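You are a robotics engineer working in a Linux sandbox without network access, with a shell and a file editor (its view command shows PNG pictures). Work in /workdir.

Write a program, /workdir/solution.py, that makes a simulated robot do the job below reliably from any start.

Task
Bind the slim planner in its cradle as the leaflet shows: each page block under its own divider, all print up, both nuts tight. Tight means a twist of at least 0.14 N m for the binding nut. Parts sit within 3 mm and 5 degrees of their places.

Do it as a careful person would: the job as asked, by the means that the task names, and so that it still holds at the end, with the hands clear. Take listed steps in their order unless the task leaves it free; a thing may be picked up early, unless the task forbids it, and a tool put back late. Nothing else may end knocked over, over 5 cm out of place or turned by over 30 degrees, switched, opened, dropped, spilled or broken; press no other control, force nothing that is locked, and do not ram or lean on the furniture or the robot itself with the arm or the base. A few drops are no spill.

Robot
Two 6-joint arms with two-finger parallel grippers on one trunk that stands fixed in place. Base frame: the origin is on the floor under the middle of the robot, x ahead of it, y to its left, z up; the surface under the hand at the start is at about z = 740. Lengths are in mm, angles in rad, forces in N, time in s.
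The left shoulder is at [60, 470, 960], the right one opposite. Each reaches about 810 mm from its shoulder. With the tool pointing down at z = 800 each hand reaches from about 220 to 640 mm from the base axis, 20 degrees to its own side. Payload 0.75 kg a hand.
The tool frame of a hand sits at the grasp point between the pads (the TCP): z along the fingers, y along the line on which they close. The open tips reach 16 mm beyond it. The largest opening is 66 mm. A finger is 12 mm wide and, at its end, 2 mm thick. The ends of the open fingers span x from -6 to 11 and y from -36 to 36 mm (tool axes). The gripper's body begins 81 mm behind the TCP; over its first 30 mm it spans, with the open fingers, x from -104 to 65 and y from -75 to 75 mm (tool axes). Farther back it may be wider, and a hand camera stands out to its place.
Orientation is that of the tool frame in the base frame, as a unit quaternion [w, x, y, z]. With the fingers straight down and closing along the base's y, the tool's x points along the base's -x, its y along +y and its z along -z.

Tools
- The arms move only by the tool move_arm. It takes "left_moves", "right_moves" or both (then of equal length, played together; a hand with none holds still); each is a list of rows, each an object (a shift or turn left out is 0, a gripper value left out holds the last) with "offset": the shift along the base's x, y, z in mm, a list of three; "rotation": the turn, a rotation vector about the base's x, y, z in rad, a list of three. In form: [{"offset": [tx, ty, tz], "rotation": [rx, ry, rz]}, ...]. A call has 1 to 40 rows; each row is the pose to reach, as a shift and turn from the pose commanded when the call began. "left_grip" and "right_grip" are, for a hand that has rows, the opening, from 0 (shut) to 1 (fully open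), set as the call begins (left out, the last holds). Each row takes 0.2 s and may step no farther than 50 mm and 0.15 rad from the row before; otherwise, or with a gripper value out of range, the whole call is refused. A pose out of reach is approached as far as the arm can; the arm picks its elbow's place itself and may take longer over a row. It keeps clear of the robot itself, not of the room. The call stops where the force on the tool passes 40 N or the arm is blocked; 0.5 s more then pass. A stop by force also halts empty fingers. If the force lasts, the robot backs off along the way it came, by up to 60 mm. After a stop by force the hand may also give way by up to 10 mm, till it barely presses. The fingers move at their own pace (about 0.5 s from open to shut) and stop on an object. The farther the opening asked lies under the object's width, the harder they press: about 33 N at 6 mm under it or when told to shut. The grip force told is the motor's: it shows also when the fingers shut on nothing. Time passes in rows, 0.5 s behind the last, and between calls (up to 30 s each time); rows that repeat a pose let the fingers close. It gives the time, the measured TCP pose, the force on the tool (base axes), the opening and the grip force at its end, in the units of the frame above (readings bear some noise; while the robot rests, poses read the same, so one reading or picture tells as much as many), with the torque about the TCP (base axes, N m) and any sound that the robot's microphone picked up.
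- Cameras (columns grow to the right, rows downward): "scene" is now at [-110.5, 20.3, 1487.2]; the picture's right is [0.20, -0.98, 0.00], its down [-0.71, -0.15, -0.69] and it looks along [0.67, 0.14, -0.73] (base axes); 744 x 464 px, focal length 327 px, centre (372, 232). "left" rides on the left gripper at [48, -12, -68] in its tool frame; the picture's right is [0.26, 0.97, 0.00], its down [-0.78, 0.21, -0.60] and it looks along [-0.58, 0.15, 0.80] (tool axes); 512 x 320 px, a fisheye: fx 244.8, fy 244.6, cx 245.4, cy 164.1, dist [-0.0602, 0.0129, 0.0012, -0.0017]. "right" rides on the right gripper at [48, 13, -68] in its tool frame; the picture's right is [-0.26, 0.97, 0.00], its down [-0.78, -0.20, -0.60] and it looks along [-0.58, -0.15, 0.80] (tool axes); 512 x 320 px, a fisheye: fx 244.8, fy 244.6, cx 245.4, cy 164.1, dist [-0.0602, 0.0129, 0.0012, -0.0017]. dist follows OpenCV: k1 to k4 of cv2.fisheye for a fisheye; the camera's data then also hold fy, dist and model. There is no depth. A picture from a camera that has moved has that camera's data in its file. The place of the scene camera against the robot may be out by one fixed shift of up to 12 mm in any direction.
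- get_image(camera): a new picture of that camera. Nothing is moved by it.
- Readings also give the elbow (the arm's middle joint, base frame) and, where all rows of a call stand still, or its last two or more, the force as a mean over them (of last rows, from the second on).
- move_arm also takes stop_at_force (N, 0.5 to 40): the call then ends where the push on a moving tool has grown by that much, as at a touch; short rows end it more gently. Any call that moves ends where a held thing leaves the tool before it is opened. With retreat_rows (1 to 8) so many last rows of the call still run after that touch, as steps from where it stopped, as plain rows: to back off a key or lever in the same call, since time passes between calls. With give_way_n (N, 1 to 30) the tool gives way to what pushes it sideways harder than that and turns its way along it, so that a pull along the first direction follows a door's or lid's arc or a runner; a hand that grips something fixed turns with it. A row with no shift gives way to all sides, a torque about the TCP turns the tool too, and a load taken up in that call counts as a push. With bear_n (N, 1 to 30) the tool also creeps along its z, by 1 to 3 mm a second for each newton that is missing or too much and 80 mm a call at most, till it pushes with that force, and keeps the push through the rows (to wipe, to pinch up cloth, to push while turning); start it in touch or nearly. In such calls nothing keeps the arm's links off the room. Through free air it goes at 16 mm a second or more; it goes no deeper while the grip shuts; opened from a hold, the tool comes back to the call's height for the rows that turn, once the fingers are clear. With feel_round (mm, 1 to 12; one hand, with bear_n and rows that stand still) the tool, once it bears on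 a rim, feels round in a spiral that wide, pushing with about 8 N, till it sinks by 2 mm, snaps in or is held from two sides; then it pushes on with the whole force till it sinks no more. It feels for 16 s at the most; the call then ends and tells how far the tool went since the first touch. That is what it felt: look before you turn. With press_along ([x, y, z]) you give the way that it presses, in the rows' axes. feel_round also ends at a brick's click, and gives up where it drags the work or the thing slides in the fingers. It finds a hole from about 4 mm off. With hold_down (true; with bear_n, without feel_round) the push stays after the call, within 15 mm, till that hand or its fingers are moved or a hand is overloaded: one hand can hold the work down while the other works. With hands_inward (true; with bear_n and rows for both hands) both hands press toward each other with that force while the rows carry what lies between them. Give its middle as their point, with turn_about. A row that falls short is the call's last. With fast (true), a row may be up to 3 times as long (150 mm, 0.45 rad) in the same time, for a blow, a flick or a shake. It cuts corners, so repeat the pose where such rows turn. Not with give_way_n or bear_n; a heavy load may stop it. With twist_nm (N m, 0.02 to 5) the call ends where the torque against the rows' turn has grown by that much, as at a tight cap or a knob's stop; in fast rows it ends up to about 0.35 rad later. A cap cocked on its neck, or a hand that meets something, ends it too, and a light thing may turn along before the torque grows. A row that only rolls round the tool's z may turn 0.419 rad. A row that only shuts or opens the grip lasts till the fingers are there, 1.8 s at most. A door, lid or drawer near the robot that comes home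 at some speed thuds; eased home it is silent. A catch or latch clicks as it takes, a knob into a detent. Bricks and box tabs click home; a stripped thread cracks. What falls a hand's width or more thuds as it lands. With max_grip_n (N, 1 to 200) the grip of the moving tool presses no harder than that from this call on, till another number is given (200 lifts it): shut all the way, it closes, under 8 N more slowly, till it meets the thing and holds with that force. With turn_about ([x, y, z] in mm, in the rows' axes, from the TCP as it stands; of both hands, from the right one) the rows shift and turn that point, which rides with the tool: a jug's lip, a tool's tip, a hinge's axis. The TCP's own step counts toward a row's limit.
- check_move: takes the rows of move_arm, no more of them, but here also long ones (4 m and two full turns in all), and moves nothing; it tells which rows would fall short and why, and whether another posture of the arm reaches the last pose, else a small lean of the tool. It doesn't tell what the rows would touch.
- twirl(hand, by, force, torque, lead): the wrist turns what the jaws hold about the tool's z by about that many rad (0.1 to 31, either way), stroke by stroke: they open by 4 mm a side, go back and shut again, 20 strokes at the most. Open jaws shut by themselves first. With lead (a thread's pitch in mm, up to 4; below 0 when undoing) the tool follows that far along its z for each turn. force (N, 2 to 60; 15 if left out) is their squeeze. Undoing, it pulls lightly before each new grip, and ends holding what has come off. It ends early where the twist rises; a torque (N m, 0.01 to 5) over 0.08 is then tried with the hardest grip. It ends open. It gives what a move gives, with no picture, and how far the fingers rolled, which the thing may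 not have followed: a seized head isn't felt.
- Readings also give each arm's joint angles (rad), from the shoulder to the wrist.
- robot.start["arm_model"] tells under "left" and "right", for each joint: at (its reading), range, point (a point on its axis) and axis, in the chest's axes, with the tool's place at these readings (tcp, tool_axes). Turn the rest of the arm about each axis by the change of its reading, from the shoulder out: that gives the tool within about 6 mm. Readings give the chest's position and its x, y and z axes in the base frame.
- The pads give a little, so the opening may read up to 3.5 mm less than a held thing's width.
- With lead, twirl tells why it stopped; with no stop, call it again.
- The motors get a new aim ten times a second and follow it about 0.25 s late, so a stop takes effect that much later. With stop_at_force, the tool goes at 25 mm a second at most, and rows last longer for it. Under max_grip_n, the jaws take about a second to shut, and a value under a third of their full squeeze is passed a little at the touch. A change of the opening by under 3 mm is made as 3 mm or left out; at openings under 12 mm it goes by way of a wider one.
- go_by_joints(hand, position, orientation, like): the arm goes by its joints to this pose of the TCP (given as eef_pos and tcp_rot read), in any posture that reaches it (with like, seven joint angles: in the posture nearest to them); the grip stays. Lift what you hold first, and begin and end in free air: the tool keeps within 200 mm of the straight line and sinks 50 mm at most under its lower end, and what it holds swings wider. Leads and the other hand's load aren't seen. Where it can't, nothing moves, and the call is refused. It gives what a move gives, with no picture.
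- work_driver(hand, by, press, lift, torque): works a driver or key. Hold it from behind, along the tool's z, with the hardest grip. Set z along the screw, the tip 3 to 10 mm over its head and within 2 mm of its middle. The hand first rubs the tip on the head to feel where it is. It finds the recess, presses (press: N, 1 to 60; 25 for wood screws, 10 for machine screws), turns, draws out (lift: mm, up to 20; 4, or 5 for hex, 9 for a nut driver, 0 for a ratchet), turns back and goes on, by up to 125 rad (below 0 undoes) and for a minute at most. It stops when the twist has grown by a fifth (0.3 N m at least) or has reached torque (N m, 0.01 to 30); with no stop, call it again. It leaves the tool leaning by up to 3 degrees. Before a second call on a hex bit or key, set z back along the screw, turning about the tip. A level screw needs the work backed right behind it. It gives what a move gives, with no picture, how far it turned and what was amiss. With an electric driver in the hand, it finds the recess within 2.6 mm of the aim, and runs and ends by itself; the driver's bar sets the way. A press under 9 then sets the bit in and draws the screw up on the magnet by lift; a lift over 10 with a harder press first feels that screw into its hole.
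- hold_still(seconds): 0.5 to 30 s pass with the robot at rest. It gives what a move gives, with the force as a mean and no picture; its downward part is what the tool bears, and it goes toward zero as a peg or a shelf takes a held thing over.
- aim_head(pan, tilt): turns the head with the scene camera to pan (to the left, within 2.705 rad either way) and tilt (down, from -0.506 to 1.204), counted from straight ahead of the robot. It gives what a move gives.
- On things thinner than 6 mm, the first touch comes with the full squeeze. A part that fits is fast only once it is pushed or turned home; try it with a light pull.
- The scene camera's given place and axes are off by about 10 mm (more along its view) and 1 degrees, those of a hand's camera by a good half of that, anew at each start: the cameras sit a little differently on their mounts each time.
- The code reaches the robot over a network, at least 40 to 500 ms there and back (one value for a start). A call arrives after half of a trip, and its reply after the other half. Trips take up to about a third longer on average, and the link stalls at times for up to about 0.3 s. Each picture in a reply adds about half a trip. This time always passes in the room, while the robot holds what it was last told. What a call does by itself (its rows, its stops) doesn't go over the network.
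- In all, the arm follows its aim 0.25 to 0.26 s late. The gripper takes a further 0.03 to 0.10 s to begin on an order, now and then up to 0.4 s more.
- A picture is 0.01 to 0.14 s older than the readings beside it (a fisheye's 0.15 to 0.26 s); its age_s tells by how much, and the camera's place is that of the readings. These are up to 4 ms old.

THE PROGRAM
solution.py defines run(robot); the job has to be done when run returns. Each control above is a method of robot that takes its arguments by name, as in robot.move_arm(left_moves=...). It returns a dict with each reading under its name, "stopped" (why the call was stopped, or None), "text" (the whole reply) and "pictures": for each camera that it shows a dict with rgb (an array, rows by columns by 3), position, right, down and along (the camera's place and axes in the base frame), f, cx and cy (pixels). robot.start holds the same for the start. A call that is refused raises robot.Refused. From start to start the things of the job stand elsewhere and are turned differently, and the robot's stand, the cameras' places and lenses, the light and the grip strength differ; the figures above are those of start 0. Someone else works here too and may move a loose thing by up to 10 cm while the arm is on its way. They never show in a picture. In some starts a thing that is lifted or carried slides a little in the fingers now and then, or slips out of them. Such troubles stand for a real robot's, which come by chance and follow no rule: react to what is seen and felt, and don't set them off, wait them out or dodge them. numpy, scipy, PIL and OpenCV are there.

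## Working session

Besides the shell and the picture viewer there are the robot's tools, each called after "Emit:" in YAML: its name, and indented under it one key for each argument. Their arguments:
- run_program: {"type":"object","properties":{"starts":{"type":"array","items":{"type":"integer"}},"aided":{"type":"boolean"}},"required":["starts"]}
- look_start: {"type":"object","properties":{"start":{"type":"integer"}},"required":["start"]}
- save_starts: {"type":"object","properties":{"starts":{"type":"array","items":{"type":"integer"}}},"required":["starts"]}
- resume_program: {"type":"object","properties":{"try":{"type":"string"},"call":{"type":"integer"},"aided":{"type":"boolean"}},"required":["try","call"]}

Start 0 reads:
time_s: 0.0
left_eef_pos: [323.9, 143.1, 1008.9]
left_tcp_rot: [-0.003, 0.001, 1.0, 0.004]
left_wrist_force: [-0.8, -0.1, -0.6]
left_wrist_torque: [0.03, 0.01, 0.01]
left_grip_width: 66.0
left_grasp_force: 0.0
left_joint angles: [0.892, 0.222, 0.0, 1.454, 0.0, 1.478, 0.89]
left_elbow: [137.9, 374.1, 1240.0]
right_eef_pos: [276.2, -89.0, 1075.7]
right_tcp_rot: [-0.003, 0.0, 1.0, -0.005]
right_wrist_force: [-0.9, 0.8, 0.0]
right_wrist_torque: [0.03, -0.03, 0.0]
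right_grip_width: 66.0
right_grasp_force: 0.0
right_joint angles: [1.054, 0.295, 0.0, 1.124, 0.0, 1.737, 1.054]
right_elbow: [131.0, -344.9, 1230.1]
chest position: [-0.1, -0.0, 960.0]
chest axes: [[1.0, 0.0, 0.0], [0.0, 1.0, 0.0], [0.0, 0.0, 1.0]]
head pan, tilt: [0.206, 0.813]
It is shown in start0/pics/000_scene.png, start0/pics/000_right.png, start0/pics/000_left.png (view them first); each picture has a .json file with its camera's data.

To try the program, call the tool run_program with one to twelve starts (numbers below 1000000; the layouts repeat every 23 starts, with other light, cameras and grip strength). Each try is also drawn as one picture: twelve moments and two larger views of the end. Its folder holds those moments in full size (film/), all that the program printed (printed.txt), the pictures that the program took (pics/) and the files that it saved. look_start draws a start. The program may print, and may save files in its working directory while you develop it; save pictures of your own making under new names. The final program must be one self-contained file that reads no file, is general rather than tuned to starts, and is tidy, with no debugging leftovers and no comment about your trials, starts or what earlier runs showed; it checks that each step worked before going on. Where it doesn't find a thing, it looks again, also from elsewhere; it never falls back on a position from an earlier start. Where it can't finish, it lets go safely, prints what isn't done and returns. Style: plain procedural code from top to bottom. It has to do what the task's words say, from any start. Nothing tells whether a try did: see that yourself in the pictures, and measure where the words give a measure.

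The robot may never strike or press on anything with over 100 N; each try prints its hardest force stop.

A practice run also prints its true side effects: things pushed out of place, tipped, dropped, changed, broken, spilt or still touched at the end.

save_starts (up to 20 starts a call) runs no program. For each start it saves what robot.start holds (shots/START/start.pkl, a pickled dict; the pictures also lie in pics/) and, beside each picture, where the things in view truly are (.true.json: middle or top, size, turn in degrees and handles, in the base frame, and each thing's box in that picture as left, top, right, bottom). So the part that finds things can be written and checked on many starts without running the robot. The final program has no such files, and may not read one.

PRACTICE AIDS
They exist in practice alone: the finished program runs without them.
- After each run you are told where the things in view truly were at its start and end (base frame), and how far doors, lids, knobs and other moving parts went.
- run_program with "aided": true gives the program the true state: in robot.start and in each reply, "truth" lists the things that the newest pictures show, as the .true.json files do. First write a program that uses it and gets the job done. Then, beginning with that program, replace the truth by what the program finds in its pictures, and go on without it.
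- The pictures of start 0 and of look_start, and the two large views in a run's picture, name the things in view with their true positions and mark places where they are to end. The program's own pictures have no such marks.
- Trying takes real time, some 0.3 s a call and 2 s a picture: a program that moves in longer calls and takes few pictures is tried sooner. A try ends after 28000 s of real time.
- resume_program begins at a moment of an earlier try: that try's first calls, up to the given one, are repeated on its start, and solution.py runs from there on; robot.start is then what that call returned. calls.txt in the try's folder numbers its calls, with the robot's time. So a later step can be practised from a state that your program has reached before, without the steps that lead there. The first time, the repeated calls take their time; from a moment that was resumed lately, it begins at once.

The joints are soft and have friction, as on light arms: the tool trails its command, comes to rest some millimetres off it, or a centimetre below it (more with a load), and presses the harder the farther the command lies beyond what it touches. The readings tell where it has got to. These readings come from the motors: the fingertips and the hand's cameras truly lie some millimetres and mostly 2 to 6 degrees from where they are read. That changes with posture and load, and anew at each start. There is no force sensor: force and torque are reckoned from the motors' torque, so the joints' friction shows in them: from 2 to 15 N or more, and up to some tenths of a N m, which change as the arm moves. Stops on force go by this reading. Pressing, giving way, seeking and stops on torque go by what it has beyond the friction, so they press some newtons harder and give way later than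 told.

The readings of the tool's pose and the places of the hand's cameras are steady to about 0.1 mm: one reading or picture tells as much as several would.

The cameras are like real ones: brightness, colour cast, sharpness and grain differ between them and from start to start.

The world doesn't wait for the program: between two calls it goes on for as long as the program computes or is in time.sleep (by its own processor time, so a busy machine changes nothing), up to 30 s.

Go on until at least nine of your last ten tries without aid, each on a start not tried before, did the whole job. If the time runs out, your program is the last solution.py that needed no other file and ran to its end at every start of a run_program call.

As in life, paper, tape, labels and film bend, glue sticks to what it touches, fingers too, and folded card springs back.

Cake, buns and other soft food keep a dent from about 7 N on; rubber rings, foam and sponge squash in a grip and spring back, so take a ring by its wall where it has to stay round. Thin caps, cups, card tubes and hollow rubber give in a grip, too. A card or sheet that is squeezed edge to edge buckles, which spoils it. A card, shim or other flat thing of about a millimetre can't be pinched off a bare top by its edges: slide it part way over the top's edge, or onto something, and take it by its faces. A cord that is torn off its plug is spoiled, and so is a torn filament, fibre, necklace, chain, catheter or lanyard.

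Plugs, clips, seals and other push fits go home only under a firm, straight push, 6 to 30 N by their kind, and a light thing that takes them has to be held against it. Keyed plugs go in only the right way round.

```bash
cd /workdir; ls -laR . | head -50; cat start0/pics/*.json; nproc; free -g; python3 -V; python3 -c "import cv2, scipy, numpy; print(cv2.__version__, scipy.__version__, numpy.__version__)"; pip list 2>/dev/null
```

```text
.:
total 16
drwxr-xr-x  4 agent agent 4096 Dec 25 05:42 .
drwxr-xr-x 22 root  root  4096 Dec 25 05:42 ..
drwxr-xr-x  2 agent agent 4096 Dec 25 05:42 pics
drwxr-xr-x  3 agent agent 4096 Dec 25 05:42 start0

./pics:
total 8
drwxr-xr-x 2 agent agent 4096 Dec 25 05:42 .
drwxr-xr-x 4 agent agent 4096 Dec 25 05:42 ..

./start0:
total 12
drwxr-xr-x 3 agent agent 4096 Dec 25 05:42 .
drwxr-xr-x 4 agent agent 4096 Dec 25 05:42 ..
drwxr-xr-x 2 agent agent 4096 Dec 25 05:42 pics

./start0/pics:
total 964
drwxr-xr-x 2 agent agent   4096 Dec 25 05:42 .
drwxr-xr-x 3 agent agent   4096 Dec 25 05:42 ..
-rw-r--r-- 1 agent agent    272 Jan  1  1970 000_left.json
-rw-r--r-- 1 agent agent 250637 Jan  1  1970 000_left.png
-rw-r--r-- 1 agent agent    274 Jan  1  1970 000_right.json
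-rw-r--r-- 1 agent agent 269853 Jan  1  1970 000_right.png
-rw-r--r-- 1 agent agent    195 Jan  1  1970 000_scene.json
-rw-r--r-- 1 agent agent 442346 Jan  1  1970 000_scene.png
{"position": [277.4, 129.8, 1076.5], "right": [-0.2551, 0.9668, 0.0086], "down": [0.7799, 0.2004, 0.5929], "along": [0.5715, 0.158, -0.8052], "f": 244.8, "cx": 245.4, "cy": 164.1, "fy": 244.6, "dist": [-0.0602, 0.0129, 0.0012, -0.0017], "model": "fisheye", "age_s": 0.207}{"position": [229.0, -74.7, 1143.9], "right": [0.2547, 0.9669, -0.0136], "down": [0.7797, -0.1971, 0.5942], "along": [0.5719, -0.162, -0.8042], "f": 244.8, "cx": 245.4, "cy": 164.1, "fy": 244.6, "dist": [-0.0602, 0.0129, 0.0012, -0.0017], "model": "fisheye", "age_s": 0.192}{"position": [-110.5, 20.3, 1487.2], "right": [0.205, -0.9788, 0.0], "down": [-0.7107, -0.1488, -0.6875], "along": [0.6729, 0.1409, -0.7262], "f": 327.1, "cx": 372.0, "cy": 232.0, "age_s": 0.101}2
               total        used        free      shared  buff/cache   available
Mem:               3           0           3           0           0           3
Swap:              0           0           0
Python 3.13.15
4.12.0 1.16.1 2.3.5
```

View /workdir/start0/pics/000_scene.png

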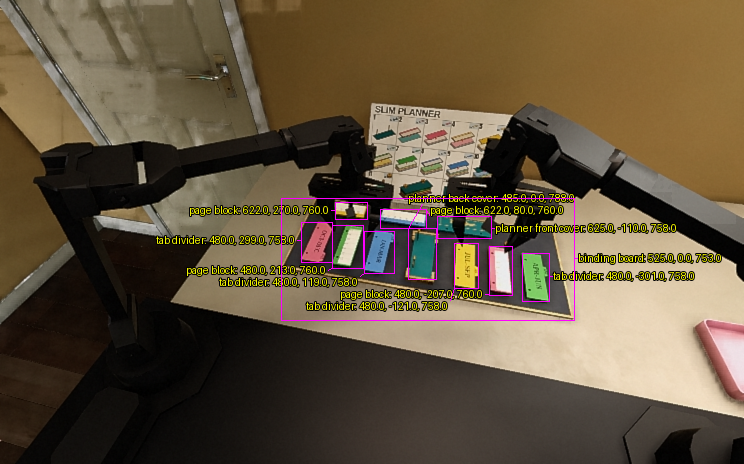

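View /workdir/start0/pics/000_right.png

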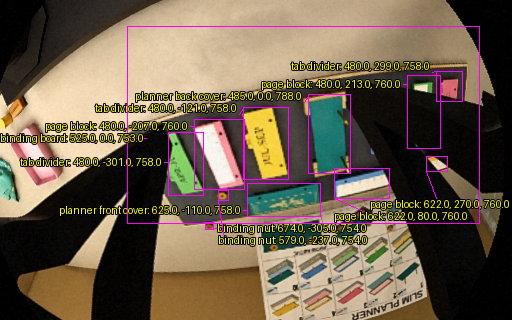

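View /workdir/start0/pics/000_left.png

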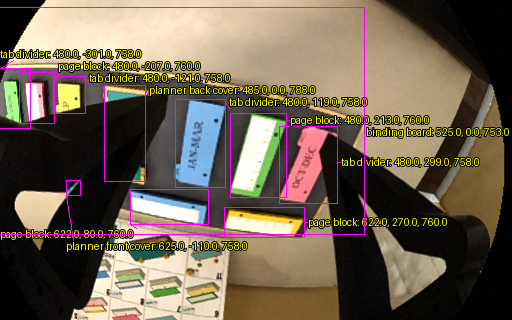

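Emit:
save_starts:
  starts: [0,1,2,3,4,5,6,7,8,9,10,11,12,13,14,15,16,17,18,19]

```text
shots/0: start.pkl, pics/000_scene.true.json, pics/000_right.true.json, pics/000_left.true.json
shots/1: start.pkl, pics/000_scene.true.json, pics/000_right.true.json, pics/000_left.true.json
shots/2: start.pkl, pics/000_scene.true.json, pics/000_right.true.json, pics/000_left.true.json
shots/3: start.pkl, pics/000_scene.true.json, pics/000_right.true.json, pics/000_left.true.json
shots/4: start.pkl, pics/000_scene.true.json, pics/000_right.true.json, pics/000_left.true.json
shots/5: start.pkl, pics/000_scene.true.json, pics/000_right.true.json, pics/000_left.true.json
shots/6: start.pkl, pics/000_scene.true.json, pics/000_right.true.json, pics/000_left.true.json
shots/7: start.pkl, pics/000_scene.true.json, pics/000_right.true.json, pics/000_left.true.json
shots/8: start.pkl, pics/000_scene.true.json, pics/000_right.true.json, pics/000_left.true.json
shots/9: start.pkl, pics/000_scene.true.json, pics/000_right.true.json, pics/000_left.true.json
shots/10: start.pkl, pics/000_scene.true.json, pics/000_right.true.json, pics/000_left.true.json
shots/11: start.pkl, pics/000_scene.true.json, pics/000_right.true.json, pics/000_left.true.json
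shots/12: start.pkl, pics/000_scene.true.json, pics/000_right.true.json, pics/000_left.true.json
shots/13: start.pkl, pics/000_scene.true.json, pics/000_right.true.json, pics/000_left.true.json
shots/14: start.pkl, pics/000_scene.true.json, pics/000_right.true.json, pics/000_left.true.json
shots/15: start.pkl, pics/000_scene.true.json, pics/000_right.true.json, pics/000_left.true.json
shots/16: start.pkl, pics/000_scene.true.json, pics/000_right.true.json, pics/000_left.true.json
shots/17: start.pkl, pics/000_scene.true.json, pics/000_right.true.json, pics/000_left.true.json
shots/18: start.pkl, pics/000_scene.true.json, pics/000_right.true.json, pics/000_left.true.json
shots/19: start.pkl, pics/000_scene.true.json, pics/000_right.true.json, pics/000_left.true.json
```

Emit:
look_start:
  start: 1

```text
time_s: 0.0
left_eef_pos: [263.1, 122.9, 1085.2]
left_tcp_rot: [-0.003, 0.0, 1.0, 0.005]
left_wrist_force: [0.0, 0.0, 0.1]
left_wrist_torque: [0.0, 0.0, 0.0]
left_grip_width: 66.1
left_grasp_force: 0.1
left_joint angles: [1.04, 0.162, 0.0, 1.279, 0.0, 1.712, 1.04]
left_elbow: [114.0, 377.1, 1246.0]
right_eef_pos: [314.0, -163.8, 1046.2]
right_tcp_rot: [-0.003, -0.001, 1.0, -0.005]
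right_wrist_force: [-0.8, -0.4, 0.0]
right_wrist_torque: [0.02, -0.01, -0.01]
right_grip_width: 66.1
right_grasp_force: 0.0
right_joint angles: [0.88, 0.138, 0.0, 1.442, 0.0, 1.574, 0.876]
right_elbow: [124.0, -393.1, 1249.2]
chest position: [-0.1, 0.0, 960.2]
chest axes: [[1.0, 0.0, 0.0], [0.0, 1.0, 0.0], [0.0, 0.0, 1.0]]
head pan, tilt: [-0.061, 0.991]
pictures: runs/002_start1/pics/000_scene.png, runs/002_start1/pics/000_right.png, runs/002_start1/pics/000_left.png
```

```bash
cd /workdir; ls -R shots/0; cat shots/0/pics/000_scene.true.json; echo; cat shots/0/pics/000_right.true.json; python3 -c "
import pickle
d=pickle.load(open('shots/0/start.pkl','rb'))
for k,v in d.items():
    if k=='pictures':
        for c,p in v.items(): print(c,{a:(b.shape if a=='rgb' else b) for a,b in p.items()})
    else: print(k,':',v)
"
```

```text
shots/0:
pics
start.pkl

shots/0/pics:
000_left.json
000_left.png
000_left.true.json
000_right.json
000_right.png
000_right.true.json
000_scene.json
000_scene.png
000_scene.true.json
{"time_s": 0.0, "things": [{"name": "page block", "centre": [480.0, -207.0, 760.0], "size": [51.0, 148.0, 7.0], "yaw": -90.0, "tilt": 0, "foot_top_z": [757.0, 764.0], "box": [489, 246, 512, 295]}, {"name": "tab divider", "centre": [480.0, 299.0, 758.0], "size": [59.0, 148.0, 2.0], "yaw": -90.0, "tilt": 0, "foot_top_z": [757.0, 759.0], "box": [301, 222, 332, 262]}, {"name": "page block", "centre": [622.0, 270.0, 760.0], "size": [51.0, 148.0, 7.0], "yaw": 0.0, "tilt": 0, "foot_top_z": [757.0, 764.0], "box": [335, 202, 367, 219]}, {"name": "tab divider", "centre": [480.0, -121.0, 758.0], "size": [59.0, 148.0, 2.0], "yaw": -90.0, "tilt": 0, "foot_top_z": [757.0, 759.0], "box": [454, 243, 478, 288]}, {"name": "page block", "centre": [480.0, 213.0, 760.0], "size": [51.0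, 148.0, 7.0], "yaw": -90.0, "tilt": 0, "foot_top_z": [757.0, 764.0], "box": [332, 225, 363, 268]}, {"name": "tab divider", "centre": [480.0, -301.0, 758.0], "size": [59.0, 148.0, 2.0], "yaw": -90.0, "tilt": 0, "foot_top_z": [757.0, 759.0], "box": [522, 253, 549, 301]}, {"name": "page block", "centre": [622.0, 80.0, 760.0], "size": [51.0, 148.0, 7.0], "yaw": 0.0, "tilt": 0, "foot_top_z": [757.0, 764.0], "box": [380, 209, 426, 228]}, {"name": "tab divider", "centre": [480.0, 119.0, 758.0], "size": [59.0, 148.0, 2.0], "yaw": -90.0, "tilt": 0, "foot_top_z": [757.0, 759.0], "box": [364, 231, 394, 273]}, {"name": "planner front cover", "centre": [625.0, -110.0, 758.0], "size": [60.0, 156.0, 3.0], "yaw": 0.0, "tilt": 0, "foot_top_z": [757.0, 760.0], "box": [437, 216, 491, 238]}, {"name": "binding nut", "centre": [674.0, -305.0, 754.0], "size": [20.0, 20.0, 10.0], "yaw": 144.0, "tilt": 0, "foot_top_z": [749.0, 759.0]}, {"name": "binding nut", "centre": [579.0, -237.0, 754.0], "size": [20.0, 20.0, 10.0], "yaw": -172.0, "tilt": 0, "foot_top_z": [749.0, 759.0]}, {"name": "planner back cover", "centre": [485.0, 0.0, 788.0], "size": [60.0, 156.0, 51.0], "yaw": -90.0, "tilt": 0, "foot_top_z": [763.0, 814.0], "box": [408, 228, 436, 279]}, {"name": "binding board", "centre": [525.0, 0.0, 753.0], "size": [760.0, 300.0, 27.0], "yaw": -90.0, "tilt": 0, "foot_top_z": [740.0, 767.0], "box": [281, 198, 574, 320]}]}
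{"time_s": 0.0, "things": [{"name": "page block", "centre": [480.0, -207.0, 760.0], "size": [51.0, 148.0, 7.0], "yaw": -90.0, "tilt": 0, "foot_top_z": [757.0, 764.0], "box": [194, 119, 244, 189]}, {"name": "tab divider", "centre": [480.0, 299.0, 758.0], "size": [59.0, 148.0, 2.0], "yaw": -90.0, "tilt": 0, "foot_top_z": [757.0, 759.0], "box": [436, 71, 462, 101]}, {"name": "page block", "centre": [622.0, 270.0, 760.0], "size": [51.0, 148.0, 7.0], "yaw": 0.0, "tilt": 0, "foot_top_z": [757.0, 764.0], "box": [426, 156, 447, 171]}, {"name": "tab divider", "centre": [480.0, -121.0, 758.0], "size": [59.0, 148.0, 2.0], "yaw": -90.0, "tilt": 0, "foot_top_z": [757.0, 759.0], "box": [243, 107, 288, 179]}, {"name": "page block", "centre": [480.0, 213.0, 760.0], "size": [51.0, 148.0, 7.0], "yaw": -90.0, "tilt": 0, "foot_top_z": [757.0, 764.0], "box": [407, 75, 440, 148]}, {"name": "tab divider", "centre": [480.0, -301.0, 758.0], "size": [59.0, 148.0, 2.0], "yaw": -90.0, "tilt": 0, "foot_top_z": [757.0, 759.0], "box": [168, 132, 203, 195]}, {"name": "page block", "centre": [622.0, 80.0, 760.0], "size": [51.0, 148.0, 7.0], "yaw": 0.0, "tilt": 0, "foot_top_z": [757.0, 764.0], "box": [334, 168, 389, 198]}, {"name": "tab divider", "centre": [480.0, 119.0, 758.0], "size": [59.0, 148.0, 2.0], "yaw": -90.0, "tilt": 0, "foot_top_z": [757.0, 759.0]}, {"name": "planner front cover", "centre": [625.0, -110.0, 758.0], "size": [60.0, 156.0, 3.0], "yaw": 0.0, "tilt": 0, "foot_top_z": [757.0, 760.0], "box": [247, 183, 320, 216]}, {"name": "binding nut", "centre": [674.0, -305.0, 754.0], "size": [20.0, 20.0, 10.0], "yaw": 144.0, "tilt": 0, "foot_top_z": [749.0, 759.0], "box": [205, 222, 213, 229]}, {"name": "binding nut", "centre": [579.0, -237.0, 754.0], "size": [20.0, 20.0, 10.0], "yaw": -172.0, "tilt":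 0, "foot_top_z": [749.0, 759.0], "box": [218, 190, 228, 200]}, {"name": "planner back cover", "centre": [485.0, 0.0, 788.0], "size": [60.0, 156.0, 51.0], "yaw": -90.0, "tilt": 0, "foot_top_z": [763.0, 814.0], "box": [308, 94, 350, 173]}, {"name": "binding board", "centre": [525.0, 0.0, 753.0], "size": [760.0, 300.0, 27.0], "yaw": -90.0, "tilt": 0, "foot_top_z": [740.0, 767.0], "box": [127, 26, 479, 223]}]}stopped : None
text : time_s: 0.0
left_eef_pos: [323.9, 143.1, 1008.9]
left_tcp_rot: [-0.003, 0.001, 1.0, 0.004]
left_wrist_force: [-0.8, -0.1, -0.6]
left_wrist_torque: [0.03, 0.01, 0.01]
left_grip_width: 66.0
left_grasp_force: 0.0
left_joint angles: [0.892, 0.222, 0.0, 1.454, 0.0, 1.478, 0.89]
left_elbow: [137.9, 374.1, 1240.0]
right_eef_pos: [276.2, -89.0, 1075.7]
right_tcp_rot: [-0.003, 0.0, 1.0, -0.005]
right_wrist_force: [-0.9, 0.8, 0.0]
right_wrist_torque: [0.03, -0.03, 0.0]
right_grip_width: 66.0
right_grasp_force: 0.0
right_joint angles: [1.054, 0.295, 0.0, 1.124, 0.0, 1.737, 1.054]
right_elbow: [131.0, -344.9, 1230.1]
chest position: [-0.1, -0.0, 960.0]
chest axes: [[1.0, 0.0, 0.0], [0.0, 1.0, 0.0], [0.0, 0.0, 1.0]]
head pan, tilt: [0.206, 0.813]
time_s : 0.0
left_eef_pos : [323.9, 143.1, 1008.9]
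left_tcp_rot : [-0.003, 0.001, 1.0, 0.004]
left_wrist_force : [-0.8, -0.1, -0.6]
left_wrist_torque : [0.03, 0.01, 0.01]
left_grip_width : 66.0
left_grasp_force : 0.0
left_joint angles : [0.892, 0.222, 0.0, 1.454, 0.0, 1.478, 0.89]
left_elbow : [137.9, 374.1, 1240.0]
right_eef_pos : [276.2, -89.0, 1075.7]
right_tcp_rot : [-0.003, 0.0, 1.0, -0.005]
right_wrist_force : [-0.9, 0.8, 0.0]
right_wrist_torque : [0.03, -0.03, 0.0]
right_grip_width : 66.0
right_grasp_force : 0.0
right_joint angles : [1.054, 0.295, 0.0, 1.124, 0.0, 1.737, 1.054]
right_elbow : [131.0, -344.9, 1230.1]
chest position : [-0.1, -0.0, 960.0]
chest axes : [[1.0, 0.0, 0.0], [0.0, 1.0, 0.0], [0.0, 0.0, 1.0]]
head pan, tilt : [0.206, 0.813]
scene {'position': array([-110.5,   20.3, 1487.2]), 'right': array([ 0.205 , -0.9788,  0.    ]), 'down': array([-0.7107, -0.1488, -0.6875]), 'along': array([ 0.6729,  0.1409, -0.7262]), 'f': 327.1, 'cx': 372.0, 'cy': 232.0, 'age_s': 0.101, 'rgb': (464, 744, 3)}
right {'position': array([ 229. ,  -74.7, 1143.9]), 'right': array([ 0.2547,  0.9669, -0.0136]), 'down': array([ 0.7797, -0.1971,  0.5942]), 'along': array([ 0.5719, -0.162 , -0.8042]), 'f': 244.8, 'cx': 245.4, 'cy': 164.1, 'fy': 244.6, 'dist': array([-0.0602,  0.0129,  0.0012, -0.0017]), 'model': 'fisheye', 'age_s': 0.192, 'rgb': (320, 512, 3)}
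left {'position': array([ 277.4,  129.8, 1076.5]), 'right': array([-0.2551,  0.9668,  0.0086]), 'down': array([0.7799, 0.2004, 0.5929]), 'along': array([ 0.5715,  0.158 , -0.8052]), 'f': 244.8, 'cx': 245.4, 'cy': 164.1, 'fy': 244.6, 'dist': array([-0.0602,  0.0129,  0.0012, -0.0017]), 'model': 'fisheye', 'age_s': 0.207, 'rgb': (320, 512, 3)}
arm_model : {'left': {'at': [0.89151, 0.22078, 0.0, 1.45368, 0.00035, 1.47777, 0.88942], 'range': [[-3.05433, 3.05433], [-1.81514, 1.22173], [0.0, 0.0], [0.03491, 3.10669], [-3.05433, 3.05433], [-1.8326, 2.19911], [-3.05433, 3.05433]], 'point': [[60.0, 470.0, -48.0], [60.0, 470.0, 0.0], [60.0, 470.0, 0.0], [137.8, 373.7, 279.7], [262.8, 218.9, 259.0], [325.2, 141.5, 248.6], [324.5, 142.4, 143.9]], 'axis': [[0.0, 0.0, -1.0], [0.778, 0.6283, 0.0], [0.0, 0.0, 0.0], [0.778, 0.6283, 0.0], [-0.6249, 0.7738, 0.1035], [0.778, 0.6283, -0.0003], [0.0069, -0.008, 0.9999]], 'slides': [False, False, False, False, False, False, False], 'tcp': [323.9, 143.1, 48.9], 'tool_axes': [[-1.0, 0.0012, 0.0061], [0.0012, 1.0, 0.008], [-0.0061, 0.008, -0.9999]]}, 'right': {'at': [1.05488, 0.29479, 0.0, 1.12347, 0.00017, 1.73625, 1.05366], 'range': [[-3.05433, 3.05433], [-1.81514, 1.22173], [0.0, 0.0], [0.03491, 3.10669], [-3.05433, 3.05433], [-1.8326, 2.19911], [-3.05433, 3.05433]], 'point': [[60.0, -470.0, -48.1], [60.0, -470.0, 0.0], [60.0, -470.0, 0.0], [131.1, -344.6, 269.8], [228.6, -172.7, 300.1], [277.4, -86.7, 315.3], [276.7, -87.9, 210.6]], 'axis': [[0.0, 0.0, 1.0], [-0.8698, 0.4933, 0.0], [0.0, 0.0, 0.0], [-0.8698, 0.4933, 0.0], [0.4876, 0.8597, 0.1519], [-0.8699, 0.4933, 0.0001], [-0.0065, -0.0112, -0.9999]], 'slides': [False, False, False, False, False, False, False], 'tcp': [276.2, -88.9, 115.6], 'tool_axes': [[-1.0, -0.0005, 0.0057], [-0.0006, 0.9999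, -0.0112], [-0.0057, -0.0112, -0.9999]]}}
```

View /workdir/runs/002_start1/pics/000_scene.png

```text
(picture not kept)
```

```bash
cd /workdir; python3 -c "
import json,glob
for s in range(20):
    th={}
    for c in ['scene','left','right']:
        for t in json.load(open(f'shots/{s}/pics/000_{c}.true.json'))['things']:
            th[(t['name'],tuple(t['centre']))]=t
    print(s, ' | '.join(f\"{k[0].split()[-1] if 'cover' not in k[0] else k[0].split()[1]} {k[1][0]:.0f},{k[1][1]:.0f},{k[1][2]:.0f} y{t['yaw']:.0f} t{t['tilt']}\" for k,t in th.items()))
"
python3 -c "
from PIL import Image
ims=[Image.open(f'/workdir/shots/{s}/pics/000_scene.png') for s in range(20)]
W=Image.new('RGB',(744*2,464*3))
for i in range(6): W.paste(ims[i],((i%2)*744,(i//2)*464))
W.save('/workdir/m.png')
"
```

```text
0 block 480,-207,760 y-90 t0 | divider 480,299,758 y-90 t0 | block 622,270,760 y0 t0 | divider 480,-121,758 y-90 t0 | block 480,213,760 y-90 t0 | divider 480,-301,758 y-90 t0 | block 622,80,760 y0 t0 | divider 480,119,758 y-90 t0 | front 625,-110,758 y0 t0 | nut 674,-305,754 y144 t0 | nut 579,-237,754 y-172 t0 | back 485,0,788 y-90 t0 | board 525,0,753 y-90 t0
1 block 480,-207,760 y-90 t0 | divider 480,299,758 y-90 t0 | block 622,270,760 y0 t0 | divider 480,-121,758 y-90 t0 | block 480,213,760 y-90 t0 | divider 480,-301,758 y-90 t0 | block 622,80,760 y0 t0 | divider 480,119,758 y-90 t0 | front 625,-110,758 y0 t0 | nut 690,-309,745 y85 t0 | nut 519,-358,754 y116 t0 | back 485,0,788 y-90 t0 | board 525,0,753 y-90 t0
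2 block 480,-207,760 y-90 t0 | divider 480,299,758 y-90 t0 | block 622,270,760 y0 t0 | divider 480,-121,758 y-90 t0 | block 480,213,760 y-90 t0 | divider 480,-301,758 y-90 t0 | block 622,80,760 y0 t0 | divider 480,119,758 y-90 t0 | front 625,-110,758 y0 t0 | nut 648,-253,754 y8 t0 | back 485,0,788 y-90 t0 | board 525,0,753 y-90 t0
3 block 480,-207,760 y-90 t0 | divider 480,299,758 y-90 t0 | block 622,270,760 y0 t0 | divider 480,-121,758 y-90 t0 | block 480,213,760 y-90 t0 | divider 480,-301,758 y-90 t0 | block 622,80,760 y0 t0 | divider 480,119,758 y-90 t0 | front 625,-110,758 y0 t0 | nut 628,-333,754 y126 t0 | back 485,0,788 y-90 t0 | board 525,0,753 y-90 t0
4 block 480,-207,760 y-90 t0 | divider 480,299,758 y-90 t0 | block 622,270,760 y0 t0 | divider 480,-121,758 y-90 t0 | block 480,213,760 y-90 t0 | divider 480,-301,758 y-90 t0 | block 622,80,760 y0 t0 | divider 480,119,758 y-90 t0 | front 625,-110,758 y0 t0 | nut 685,-305,745 y-14 t0 | nut 645,-360,754 y16 t0 | back 485,0,788 y-90 t0 | board 525,0,753 y-90 t0
5 block 480,-207,760 y-90 t0 | divider 480,299,758 y-90 t0 | block 622,270,760 y0 t0 | divider 480,-121,758 y-90 t0 | block 480,213,760 y-90 t0 | divider 480,-301,758 y-90 t0 | block 622,80,760 y0 t0 | divider 480,119,758 y-90 t0 | front 625,-110,758 y0 t0 | nut 668,-295,754 y-22 t0 | nut 593,-393,745 y144 t0 | back 485,0,788 y-90 t0 | board 525,0,753 y-90 t0
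6 block 480,-207,760 y-90 t0 | divider 480,299,758 y-90 t0 | block 622,270,760 y0 t0 | divider 480,-121,758 y-90 t0 | block 480,213,760 y-90 t0 | divider 480,-301,758 y-90 t0 | block 622,80,760 y0 t0 | divider 480,119,758 y-90 t0 | front 625,-110,758 y0 t0 | nut 653,-390,749 y95 t29 | nut 494,-394,749 y5 t90 | back 485,0,788 y-90 t0 | board 525,0,753 y-90 t0 | leaflet 802,68,873 y-86 t0
7 block 480,-207,760 y-90 t0 | divider 480,299,758 y-90 t0 | block 622,270,760 y0 t0 | divider 480,-121,758 y-90 t0 | block 480,213,760 y-90 t0 | divider 480,-301,758 y-90 t0 | block 622,80,760 y0 t0 | divider 480,119,758 y-90 t0 | front 625,-110,758 y0 t0 | nut 594,-236,754 y-164 t0 | nut 584,-325,754 y124 t0 | back 485,0,788 y-90 t0 | board 525,0,753 y-90 t0
8 block 480,-206,760 y-90 t0 | divider 480,300,758 y-90 t0 | block 621,270,760 y0 t0 | divider 480,-120,758 y-90 t0 | block 480,214,760 y-90 t0 | divider 480,-300,758 y-90 t0 | block 621,80,760 y0 t0 | divider 480,120,758 y-90 t0 | front 625,-110,758 y0 t0 | nut 579,-235,754 y-85 t0 | nut 503,-372,754 y-102 t0 | back 485,0,788 y-90 t0 | board 525,0,753 y-90 t0
9 block 480,-207,760 y-90 t0 | divider 480,299,758 y-90 t0 | block 622,270,760 y0 t0 | divider 480,-121,758 y-90 t0 | block 480,213,760 y-90 t0 | divider 480,-301,758 y-90 t0 | block 622,80,760 y0 t0 | divider 480,119,758 y-90 t0 | front 625,-110,758 y0 t0 | nut 645,-298,754 y48 t0 | nut 528,-362,754 y-156 t0 | back 485,0,788 y-90 t0 | board 525,0,753 y-90 t0
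10 block 480,-207,760 y-90 t0 | divider 480,299,758 y-90 t0 | block 622,270,760 y0 t0 | divider 480,-121,758 y-90 t0 | block 480,213,760 y-90 t0 | divider 480,-301,758 y-90 t0 | block 622,80,760 y0 t0 | divider 480,119,758 y-90 t0 | front 625,-110,758 y0 t0 | nut 587,-226,754 y-59 t0 | nut 514,-360,754 y106 t0 | back 485,0,788 y-90 t0 | board 525,0,753 y-90 t0
11 block 480,-207,760 y-90 t0 | divider 480,299,758 y-90 t0 | block 622,270,760 y0 t0 | divider 480,-121,758 y-90 t0 | block 480,213,760 y-90 t0 | divider 480,-301,758 y-90 t0 | block 622,80,760 y0 t0 | divider 480,119,758 y-90 t0 | front 625,-110,758 y0 t0 | nut 466,-395,745 y-78 t0 | nut 588,-394,745 y9 t0 | back 485,0,788 y-90 t0 | board 525,0,753 y-90 t0
12 block 480,-207,760 y-90 t0 | divider 480,299,758 y-90 t0 | block 622,270,760 y0 t0 | divider 480,-121,758 y-90 t0 | block 480,213,760 y-90 t0 | divider 480,-301,758 y-90 t0 | block 622,80,760 y0 t0 | divider 480,119,758 y-90 t0 | front 625,-110,758 y0 t0 | nut 599,-395,745 y58 t0 | nut 502,-374,754 y-118 t0 | back 485,0,788 y-90 t0 | board 525,0,753 y-90 t0
13 block 480,-207,760 y-90 t0 | divider 480,299,758 y-90 t0 | block 622,270,760 y0 t0 | divider 480,-121,758 y-90 t0 | block 480,213,760 y-90 t0 | divider 480,-301,758 y-90 t0 | block 622,80,760 y0 t0 | divider 480,119,758 y-90 t0 | front 625,-110,758 y0 t0 | nut 686,-229,749 y90 t90 | nut 474,-364,754 y-173 t0 | back 485,0,788 y-90 t0 | board 525,0,753 y-90 t0
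14 block 480,-207,760 y-90 t0 | divider 480,299,758 y-90 t0 | block 622,270,760 y0 t0 | divider 480,-121,758 y-90 t0 | block 480,213,760 y-90 t0 | divider 480,-301,758 y-90 t0 | block 622,80,760 y0 t0 | divider 480,119,758 y-90 t0 | front 625,-110,758 y0 t0 | nut 624,-370,754 y63 t0 | nut 578,-393,745 y-103 t0 | back 485,0,788 y-90 t0 | board 525,0,753 y-90 t0
15 block 480,-207,760 y-90 t0 | divider 480,299,758 y-90 t0 | block 622,270,760 y0 t0 | divider 480,-121,758 y-90 t0 | block 480,213,760 y-90 t0 | divider 480,-301,758 y-90 t0 | block 622,80,760 y0 t0 | divider 480,119,758 y-90 t0 | front 625,-110,758 y0 t0 | nut 641,-285,754 y50 t0 | nut 481,-392,749 y1 t90 | back 485,0,788 y-90 t0 | board 525,0,753 y-90 t0
16 block 480,-206,760 y-90 t0 | divider 480,300,758 y-90 t0 | block 621,270,760 y0 t0 | divider 480,-120,758 y-90 t0 | block 480,214,760 y-90 t0 | divider 480,-300,758 y-90 t0 | block 621,80,760 y0 t0 | divider 480,120,758 y-90 t0 | front 625,-110,758 y0 t0 | nut 517,-365,754 y-26 t0 | nut 590,-321,754 y114 t0 | back 485,0,788 y-90 t0 | board 525,0,753 y-90 t0
17 block 480,-207,760 y-90 t0 | divider 480,299,758 y-90 t0 | block 622,270,760 y0 t0 | divider 480,-121,758 y-90 t0 | block 480,213,760 y-90 t0 | divider 480,-301,758 y-90 t0 | block 622,80,760 y0 t0 | divider 480,119,758 y-90 t0 | front 625,-110,758 y0 t0 | nut 603,-240,754 y-130 t0 | nut 581,-368,754 y169 t0 | back 485,0,788 y-90 t0 | board 525,0,753 y-90 t0
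18 block 480,-207,760 y-90 t0 | divider 480,299,758 y-90 t0 | block 622,270,760 y0 t0 | divider 480,-121,758 y-90 t0 | block 480,213,760 y-90 t0 | divider 480,-301,758 y-90 t0 | block 622,80,760 y0 t0 | divider 480,119,758 y-90 t0 | front 625,-110,758 y0 t0 | nut 665,-245,754 y103 t0 | nut 501,-374,754 y-111 t0 | back 485,0,788 y-90 t0 | board 525,0,753 y-90 t0 | leaflet 803,24,873 y-89 t0
19 block 480,-207,760 y-90 t0 | divider 480,299,758 y-90 t0 | block 622,270,760 y0 t0 | divider 480,-121,758 y-90 t0 | block 480,213,760 y-90 t0 | divider 480,-301,758 y-90 t0 | block 622,80,760 y0 t0 | divider 480,119,758 y-90 t0 | front 625,-110,758 y0 t0 | nut 659,-318,754 y86 t0 | nut 562,-392,749 y4 t90 | back 485,0,788 y-90 t0 | board 525,0,753 y-90 t0 | leaflet 803,44,873 y-88 t0
```

View /workdir/m.png

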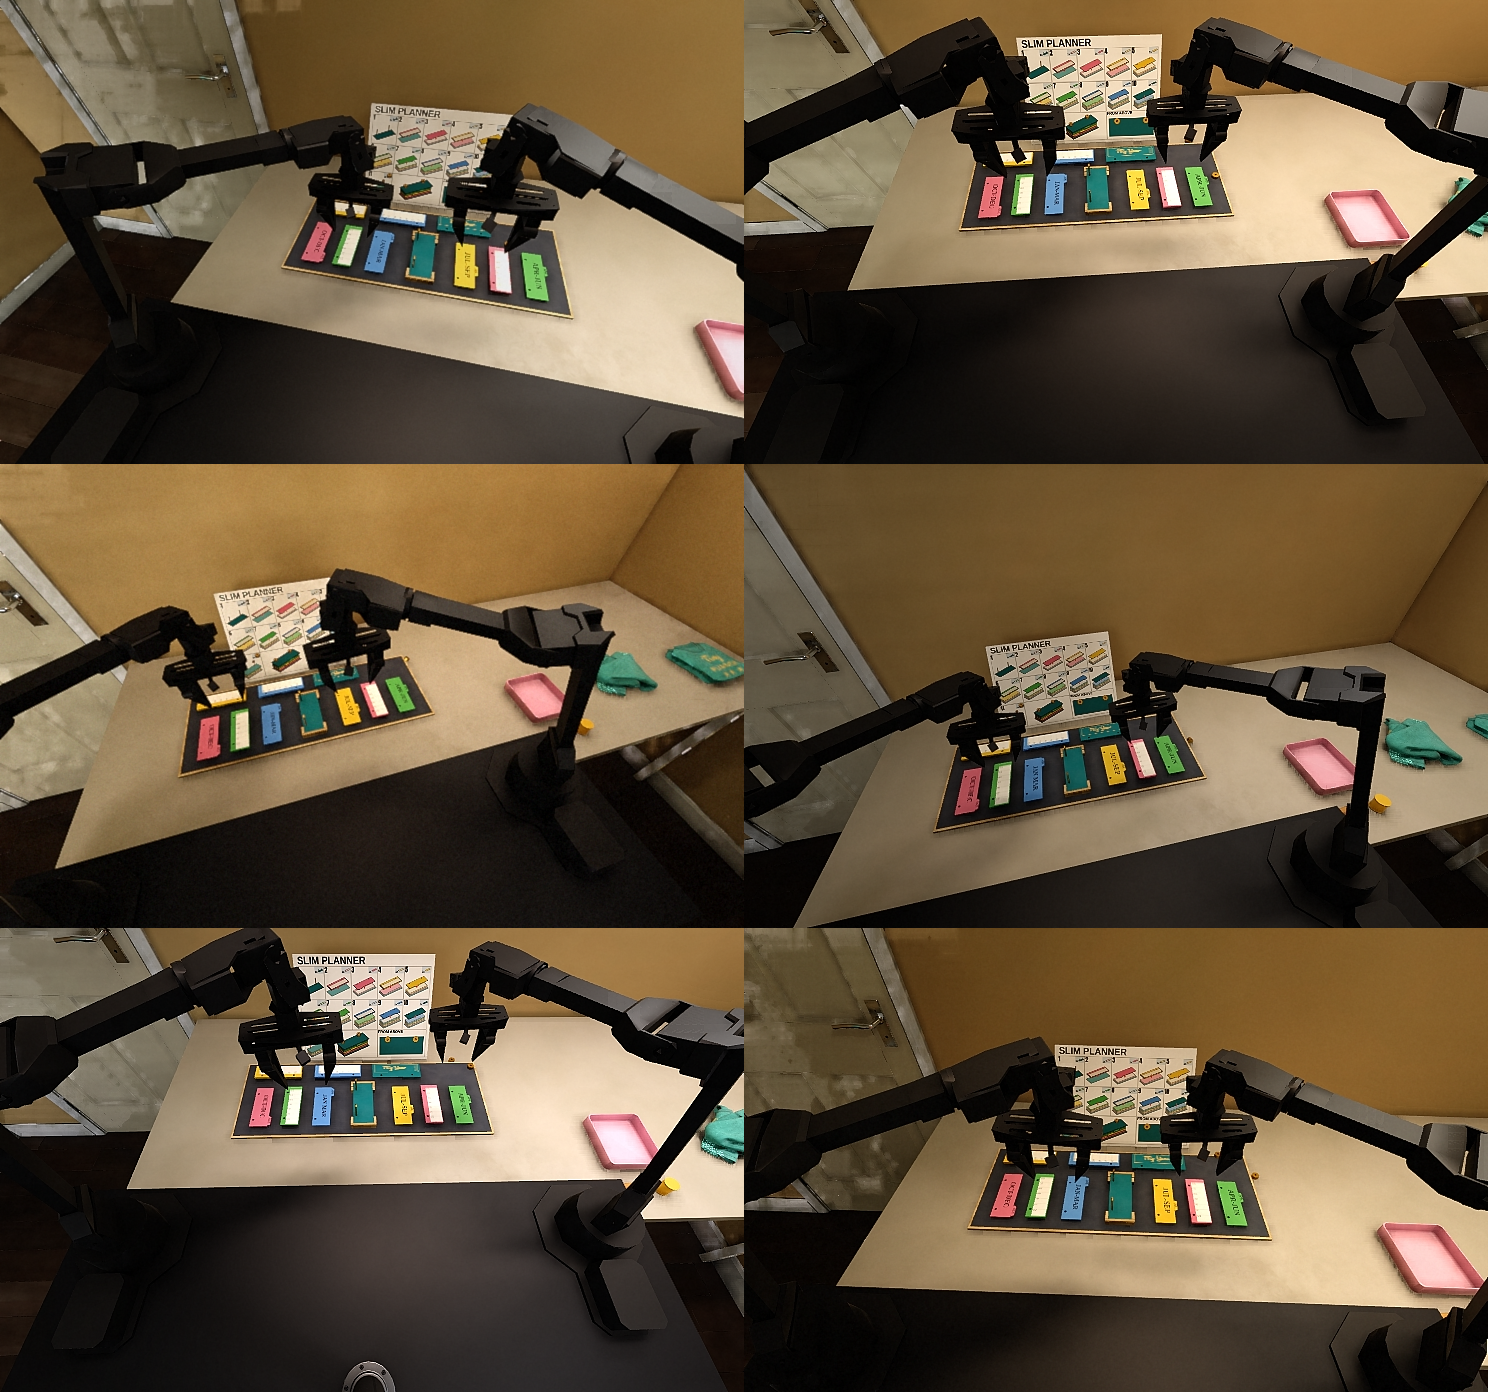

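```bash
cd /workdir; mkdir -p dev; cat > solution.py <<'EOF'
import numpy as np, time
from scipy.spatial.transform import Rotation as Rot
from PIL import Image
DOWN=np.array([[-1,0,0],[0,1,0],[0,0,-1.]])
def run(robot):
    cmd={h:(np.array(robot.start[h+'_eef_pos'],float),DOWN.copy()) for h in('left','right')}
    def go(h,p,R,**k):
        p0,R0=cmd[h]; p=np.array(p,float)
        rv=Rot.from_matrix(R@R0.T).as_rotvec()
        n=int(max(1,np.ceil(np.linalg.norm(p-p0)/30),np.ceil(np.linalg.norm(rv)/0.12)))
        rows=[{'offset':list((p-p0)*(i+1)/n),'rotation':list(rv*(i+1)/n)} for i in range(n)]
        t=time.time()
        r=robot.move_arm(**{h+'_moves':rows},**k)
        cmd[h]=(p,R)
        print('cmd',h,p,'real',time.time()-t); print(r['text']); print(list(r.keys()), list(r['pictures'].keys()))
        return r
    def ry(a): return Rot.from_euler('y',a,degrees=True).as_matrix()
    def rz(a): return Rot.from_euler('z',a,degrees=True).as_matrix()
    def pic(c):
        t=time.time(); r=robot.get_image(camera=c); print('pic',time.time()-t, r.keys()); return r
    go('left',[350,330,1000],DOWN)
    go('right',[560,0,930],ry(-40)@DOWN); pic('right')
    go('right',[640,0,900],ry(-40)@DOWN); pic('right')
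    go('right',[640,80,900],ry(-40)@DOWN); pic('right')
    go('right',[640,80,830],ry(-40)@DOWN); pic('right')
    go('right',[640,0,830],ry(-40)@DOWN); pic('right')
    go('right',[480,0,880],DOWN); pic('right')
    go('right',[420,0,850],DOWN); pic('right')
    go('right',[450,-120,820],DOWN); pic('right')
    go('right',[450,-207,820],DOWN); pic('right')
    go('right',[560,-237,800],DOWN); pic('right')
    go('right',[580,-110,820],DOWN); pic('right')
    go('right',[400,-330,1000],DOWN)
    pic('scene')
EOF
```

```text
(no output)
```

Emit:
run_program:
  starts: [0]
  aided: true

```text
start 0: the program ran to its end; ended at 29 s after 25 calls; force stops 0; side effects: none; picture: runs/003_start0/film.png
truly, at the start (base frame, mm): page block middle [480.0, -207.0, 760.0], turned -90.0 degrees; tab divider middle [480.0, 299.0, 758.0], turned -90.0 degrees; page block middle [622.0, 270.0, 760.0], turned 0.0 degrees; tab divider middle [480.0, -121.0, 758.0], turned -90.0 degrees; page block middle [480.0, 213.0, 760.0], turned -90.0 degrees; tab divider middle [480.0, -301.0, 758.0], turned -90.0 degrees; page block middle [622.0, 80.0, 760.0], turned 0.0 degrees; tab divider middle [480.0, 119.0, 758.0], turned -90.0 degrees; planner front cover middle [625.0, -110.0, 758.0], turned 0.0 degrees; binding nut middle [674.0, -305.0, 754.0], turned 144.0 degrees; binding nut middle [579.0, -237.0, 754.0], turned -172.0 degrees; planner back cover middle [485.0, 0.0, 788.0], turned -90.0 degrees; binding board middle [525.0, 0.0, 753.0], turned -90.0 degrees
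truly, at the end (base frame, mm): page block middle [480.0, -207.0, 760.0], turned -90.0 degrees; tab divider middle [480.0, 299.0, 758.0], turned -90.0 degrees; page block middle [622.0, 270.0, 760.0], turned 0.0 degrees; tab divider middle [480.0, -121.0, 758.0], turned -90.0 degrees; page block middle [480.0, 213.0, 760.0], turned -90.0 degrees; tab divider middle [480.0, -301.0, 758.0], turned -90.0 degrees; page block middle [622.0, 80.0, 760.0], turned 0.0 degrees; tab divider middle [480.0, 119.0, 758.0], turned -90.0 degrees; planner front cover middle [625.0, -110.0, 758.0], turned 0.0 degrees; binding nut middle [674.0, -305.0, 754.0], turned 144.0 degrees; binding nut middle [579.0, -237.0, 754.0], turned -172.0 degrees; burnisher middle [185.0, -690.0, 752.0], turned -86.0 degrees; planner back cover middle [485.0, 0.0, 788.0], turned -90.0 degrees; caddy middle [335.0, -730.0, 757.0], turned -90.0 degrees
72, 0.45]
left_elbow: [90.1, 455.2, 1264.0]
right_eef_pos: [488.2, -199.3, 854.0]
right_tcp_rot: [-0.014, -0.002, 1.0, 0.002]
right_wrist_force: [-7.6, -4.6, -0.9]
right_wrist_torque: [0.05, -0.09, 0.01]
right_grip_width: 66.0
right_grasp_force: 0.0
right_joint angles: [0.557, 0.66, 0.0, 1.276, 0.019, 1.229, 0.546]
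right_elbow: [255.9, -348.1, 1161.1]
right joints allow a turn about the tool's z of: [2.443, -3.491]
chest position: [-0.1, -0.0, 960.0]
chest axes: [[1.0, 0.0, 0.0], [0.0, 1.0, 0.0], [0.0, 0.0, 1.0]]
head pan, tilt: [0.206, 0.813]
['stopped', 'text', 'time_s', 'left_eef_pos', 'left_tcp_rot', 'left_wrist_force', 'left_wrist_torque', 'left_grip_width', 'left_grasp_force', 'left_joint angles', 'left_elbow', 'right_eef_pos', 'right_tcp_rot', 'right_wrist_force', 'right_wrist_torque', 'right_grip_width', 'right_grasp_force', 'right_joint angles', 'right_elbow', "right joints allow a turn about the tool's z of", 'chest position', 'chest axes', 'head pan, tilt', 'truth', 'pictures'] []
pic 0.9874167442321777 dict_keys(['stopped', 'text', 'taken', 'truth', 'pictures'])
cmd right [ 400. -330. 1000.] real 1.6205377578735352
time_s: 28.4
left_eef_pos: [349.5, 329.4, 998.8]
left_tcp_rot: [-0.01, -0.001, 1.0, 0.003]
left_wrist_force: [2.2, -1.5, -0.4]
left_wrist_torque: [0.01, 0.04, -0.01]
left_grip_width: 66.0
left_grasp_force: 0.0
left_joint angles: [0.45, -0.087, 0.0, 1.878, 0.003, 1.372, 0.45]
left_elbow: [90.1, 456.0, 1263.9]
right_eef_pos: [315.9, -411.7, 1034.4]
right_tcp_rot: [-0.016, -0.002, 1.0, 0.004]
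right_wrist_force: [5.9, 1.8, 1.4]
right_wrist_torque: [0.1, -0.14, 0.02]
right_grip_width: 66.0
right_grasp_force: 0.1
right_joint angles: [0.213, -0.295, 0.0, 1.967, 0.016, 1.499, 0.206]
right_elbow: [30.9, -476.2, 1264.1]
right joints allow a turn about the tool's z of: [2.793, -3.142]
chest position: [-0.1, -0.0, 960.0]
chest axes: [[1.0, 0.0, 0.0], [0.0, 1.0, 0.0], [0.0, 0.0, 1.0]]
head pan, tilt: [0.206, 0.813]
['stopped', 'text', 'time_s', 'left_eef_pos', 'left_tcp_rot', 'left_wrist_force', 'left_wrist_torque', 'left_grip_width', 'left_grasp_force', 'left_joint angles', 'left_elbow', 'right_eef_pos', 'right_tcp_rot', 'right_wrist_force', 'right_wrist_torque', 'right_grip_width', 'right_grasp_force', 'right_joint angles', 'right_elbow', "right joints allow a turn about the tool's z of", 'chest position', 'chest axes', 'head pan, tilt', 'truth', 'pictures'] []
pic 0.8761920928955078 dict_keys(['stopped', 'text', 'taken', 'truth', 'pictures'])
```

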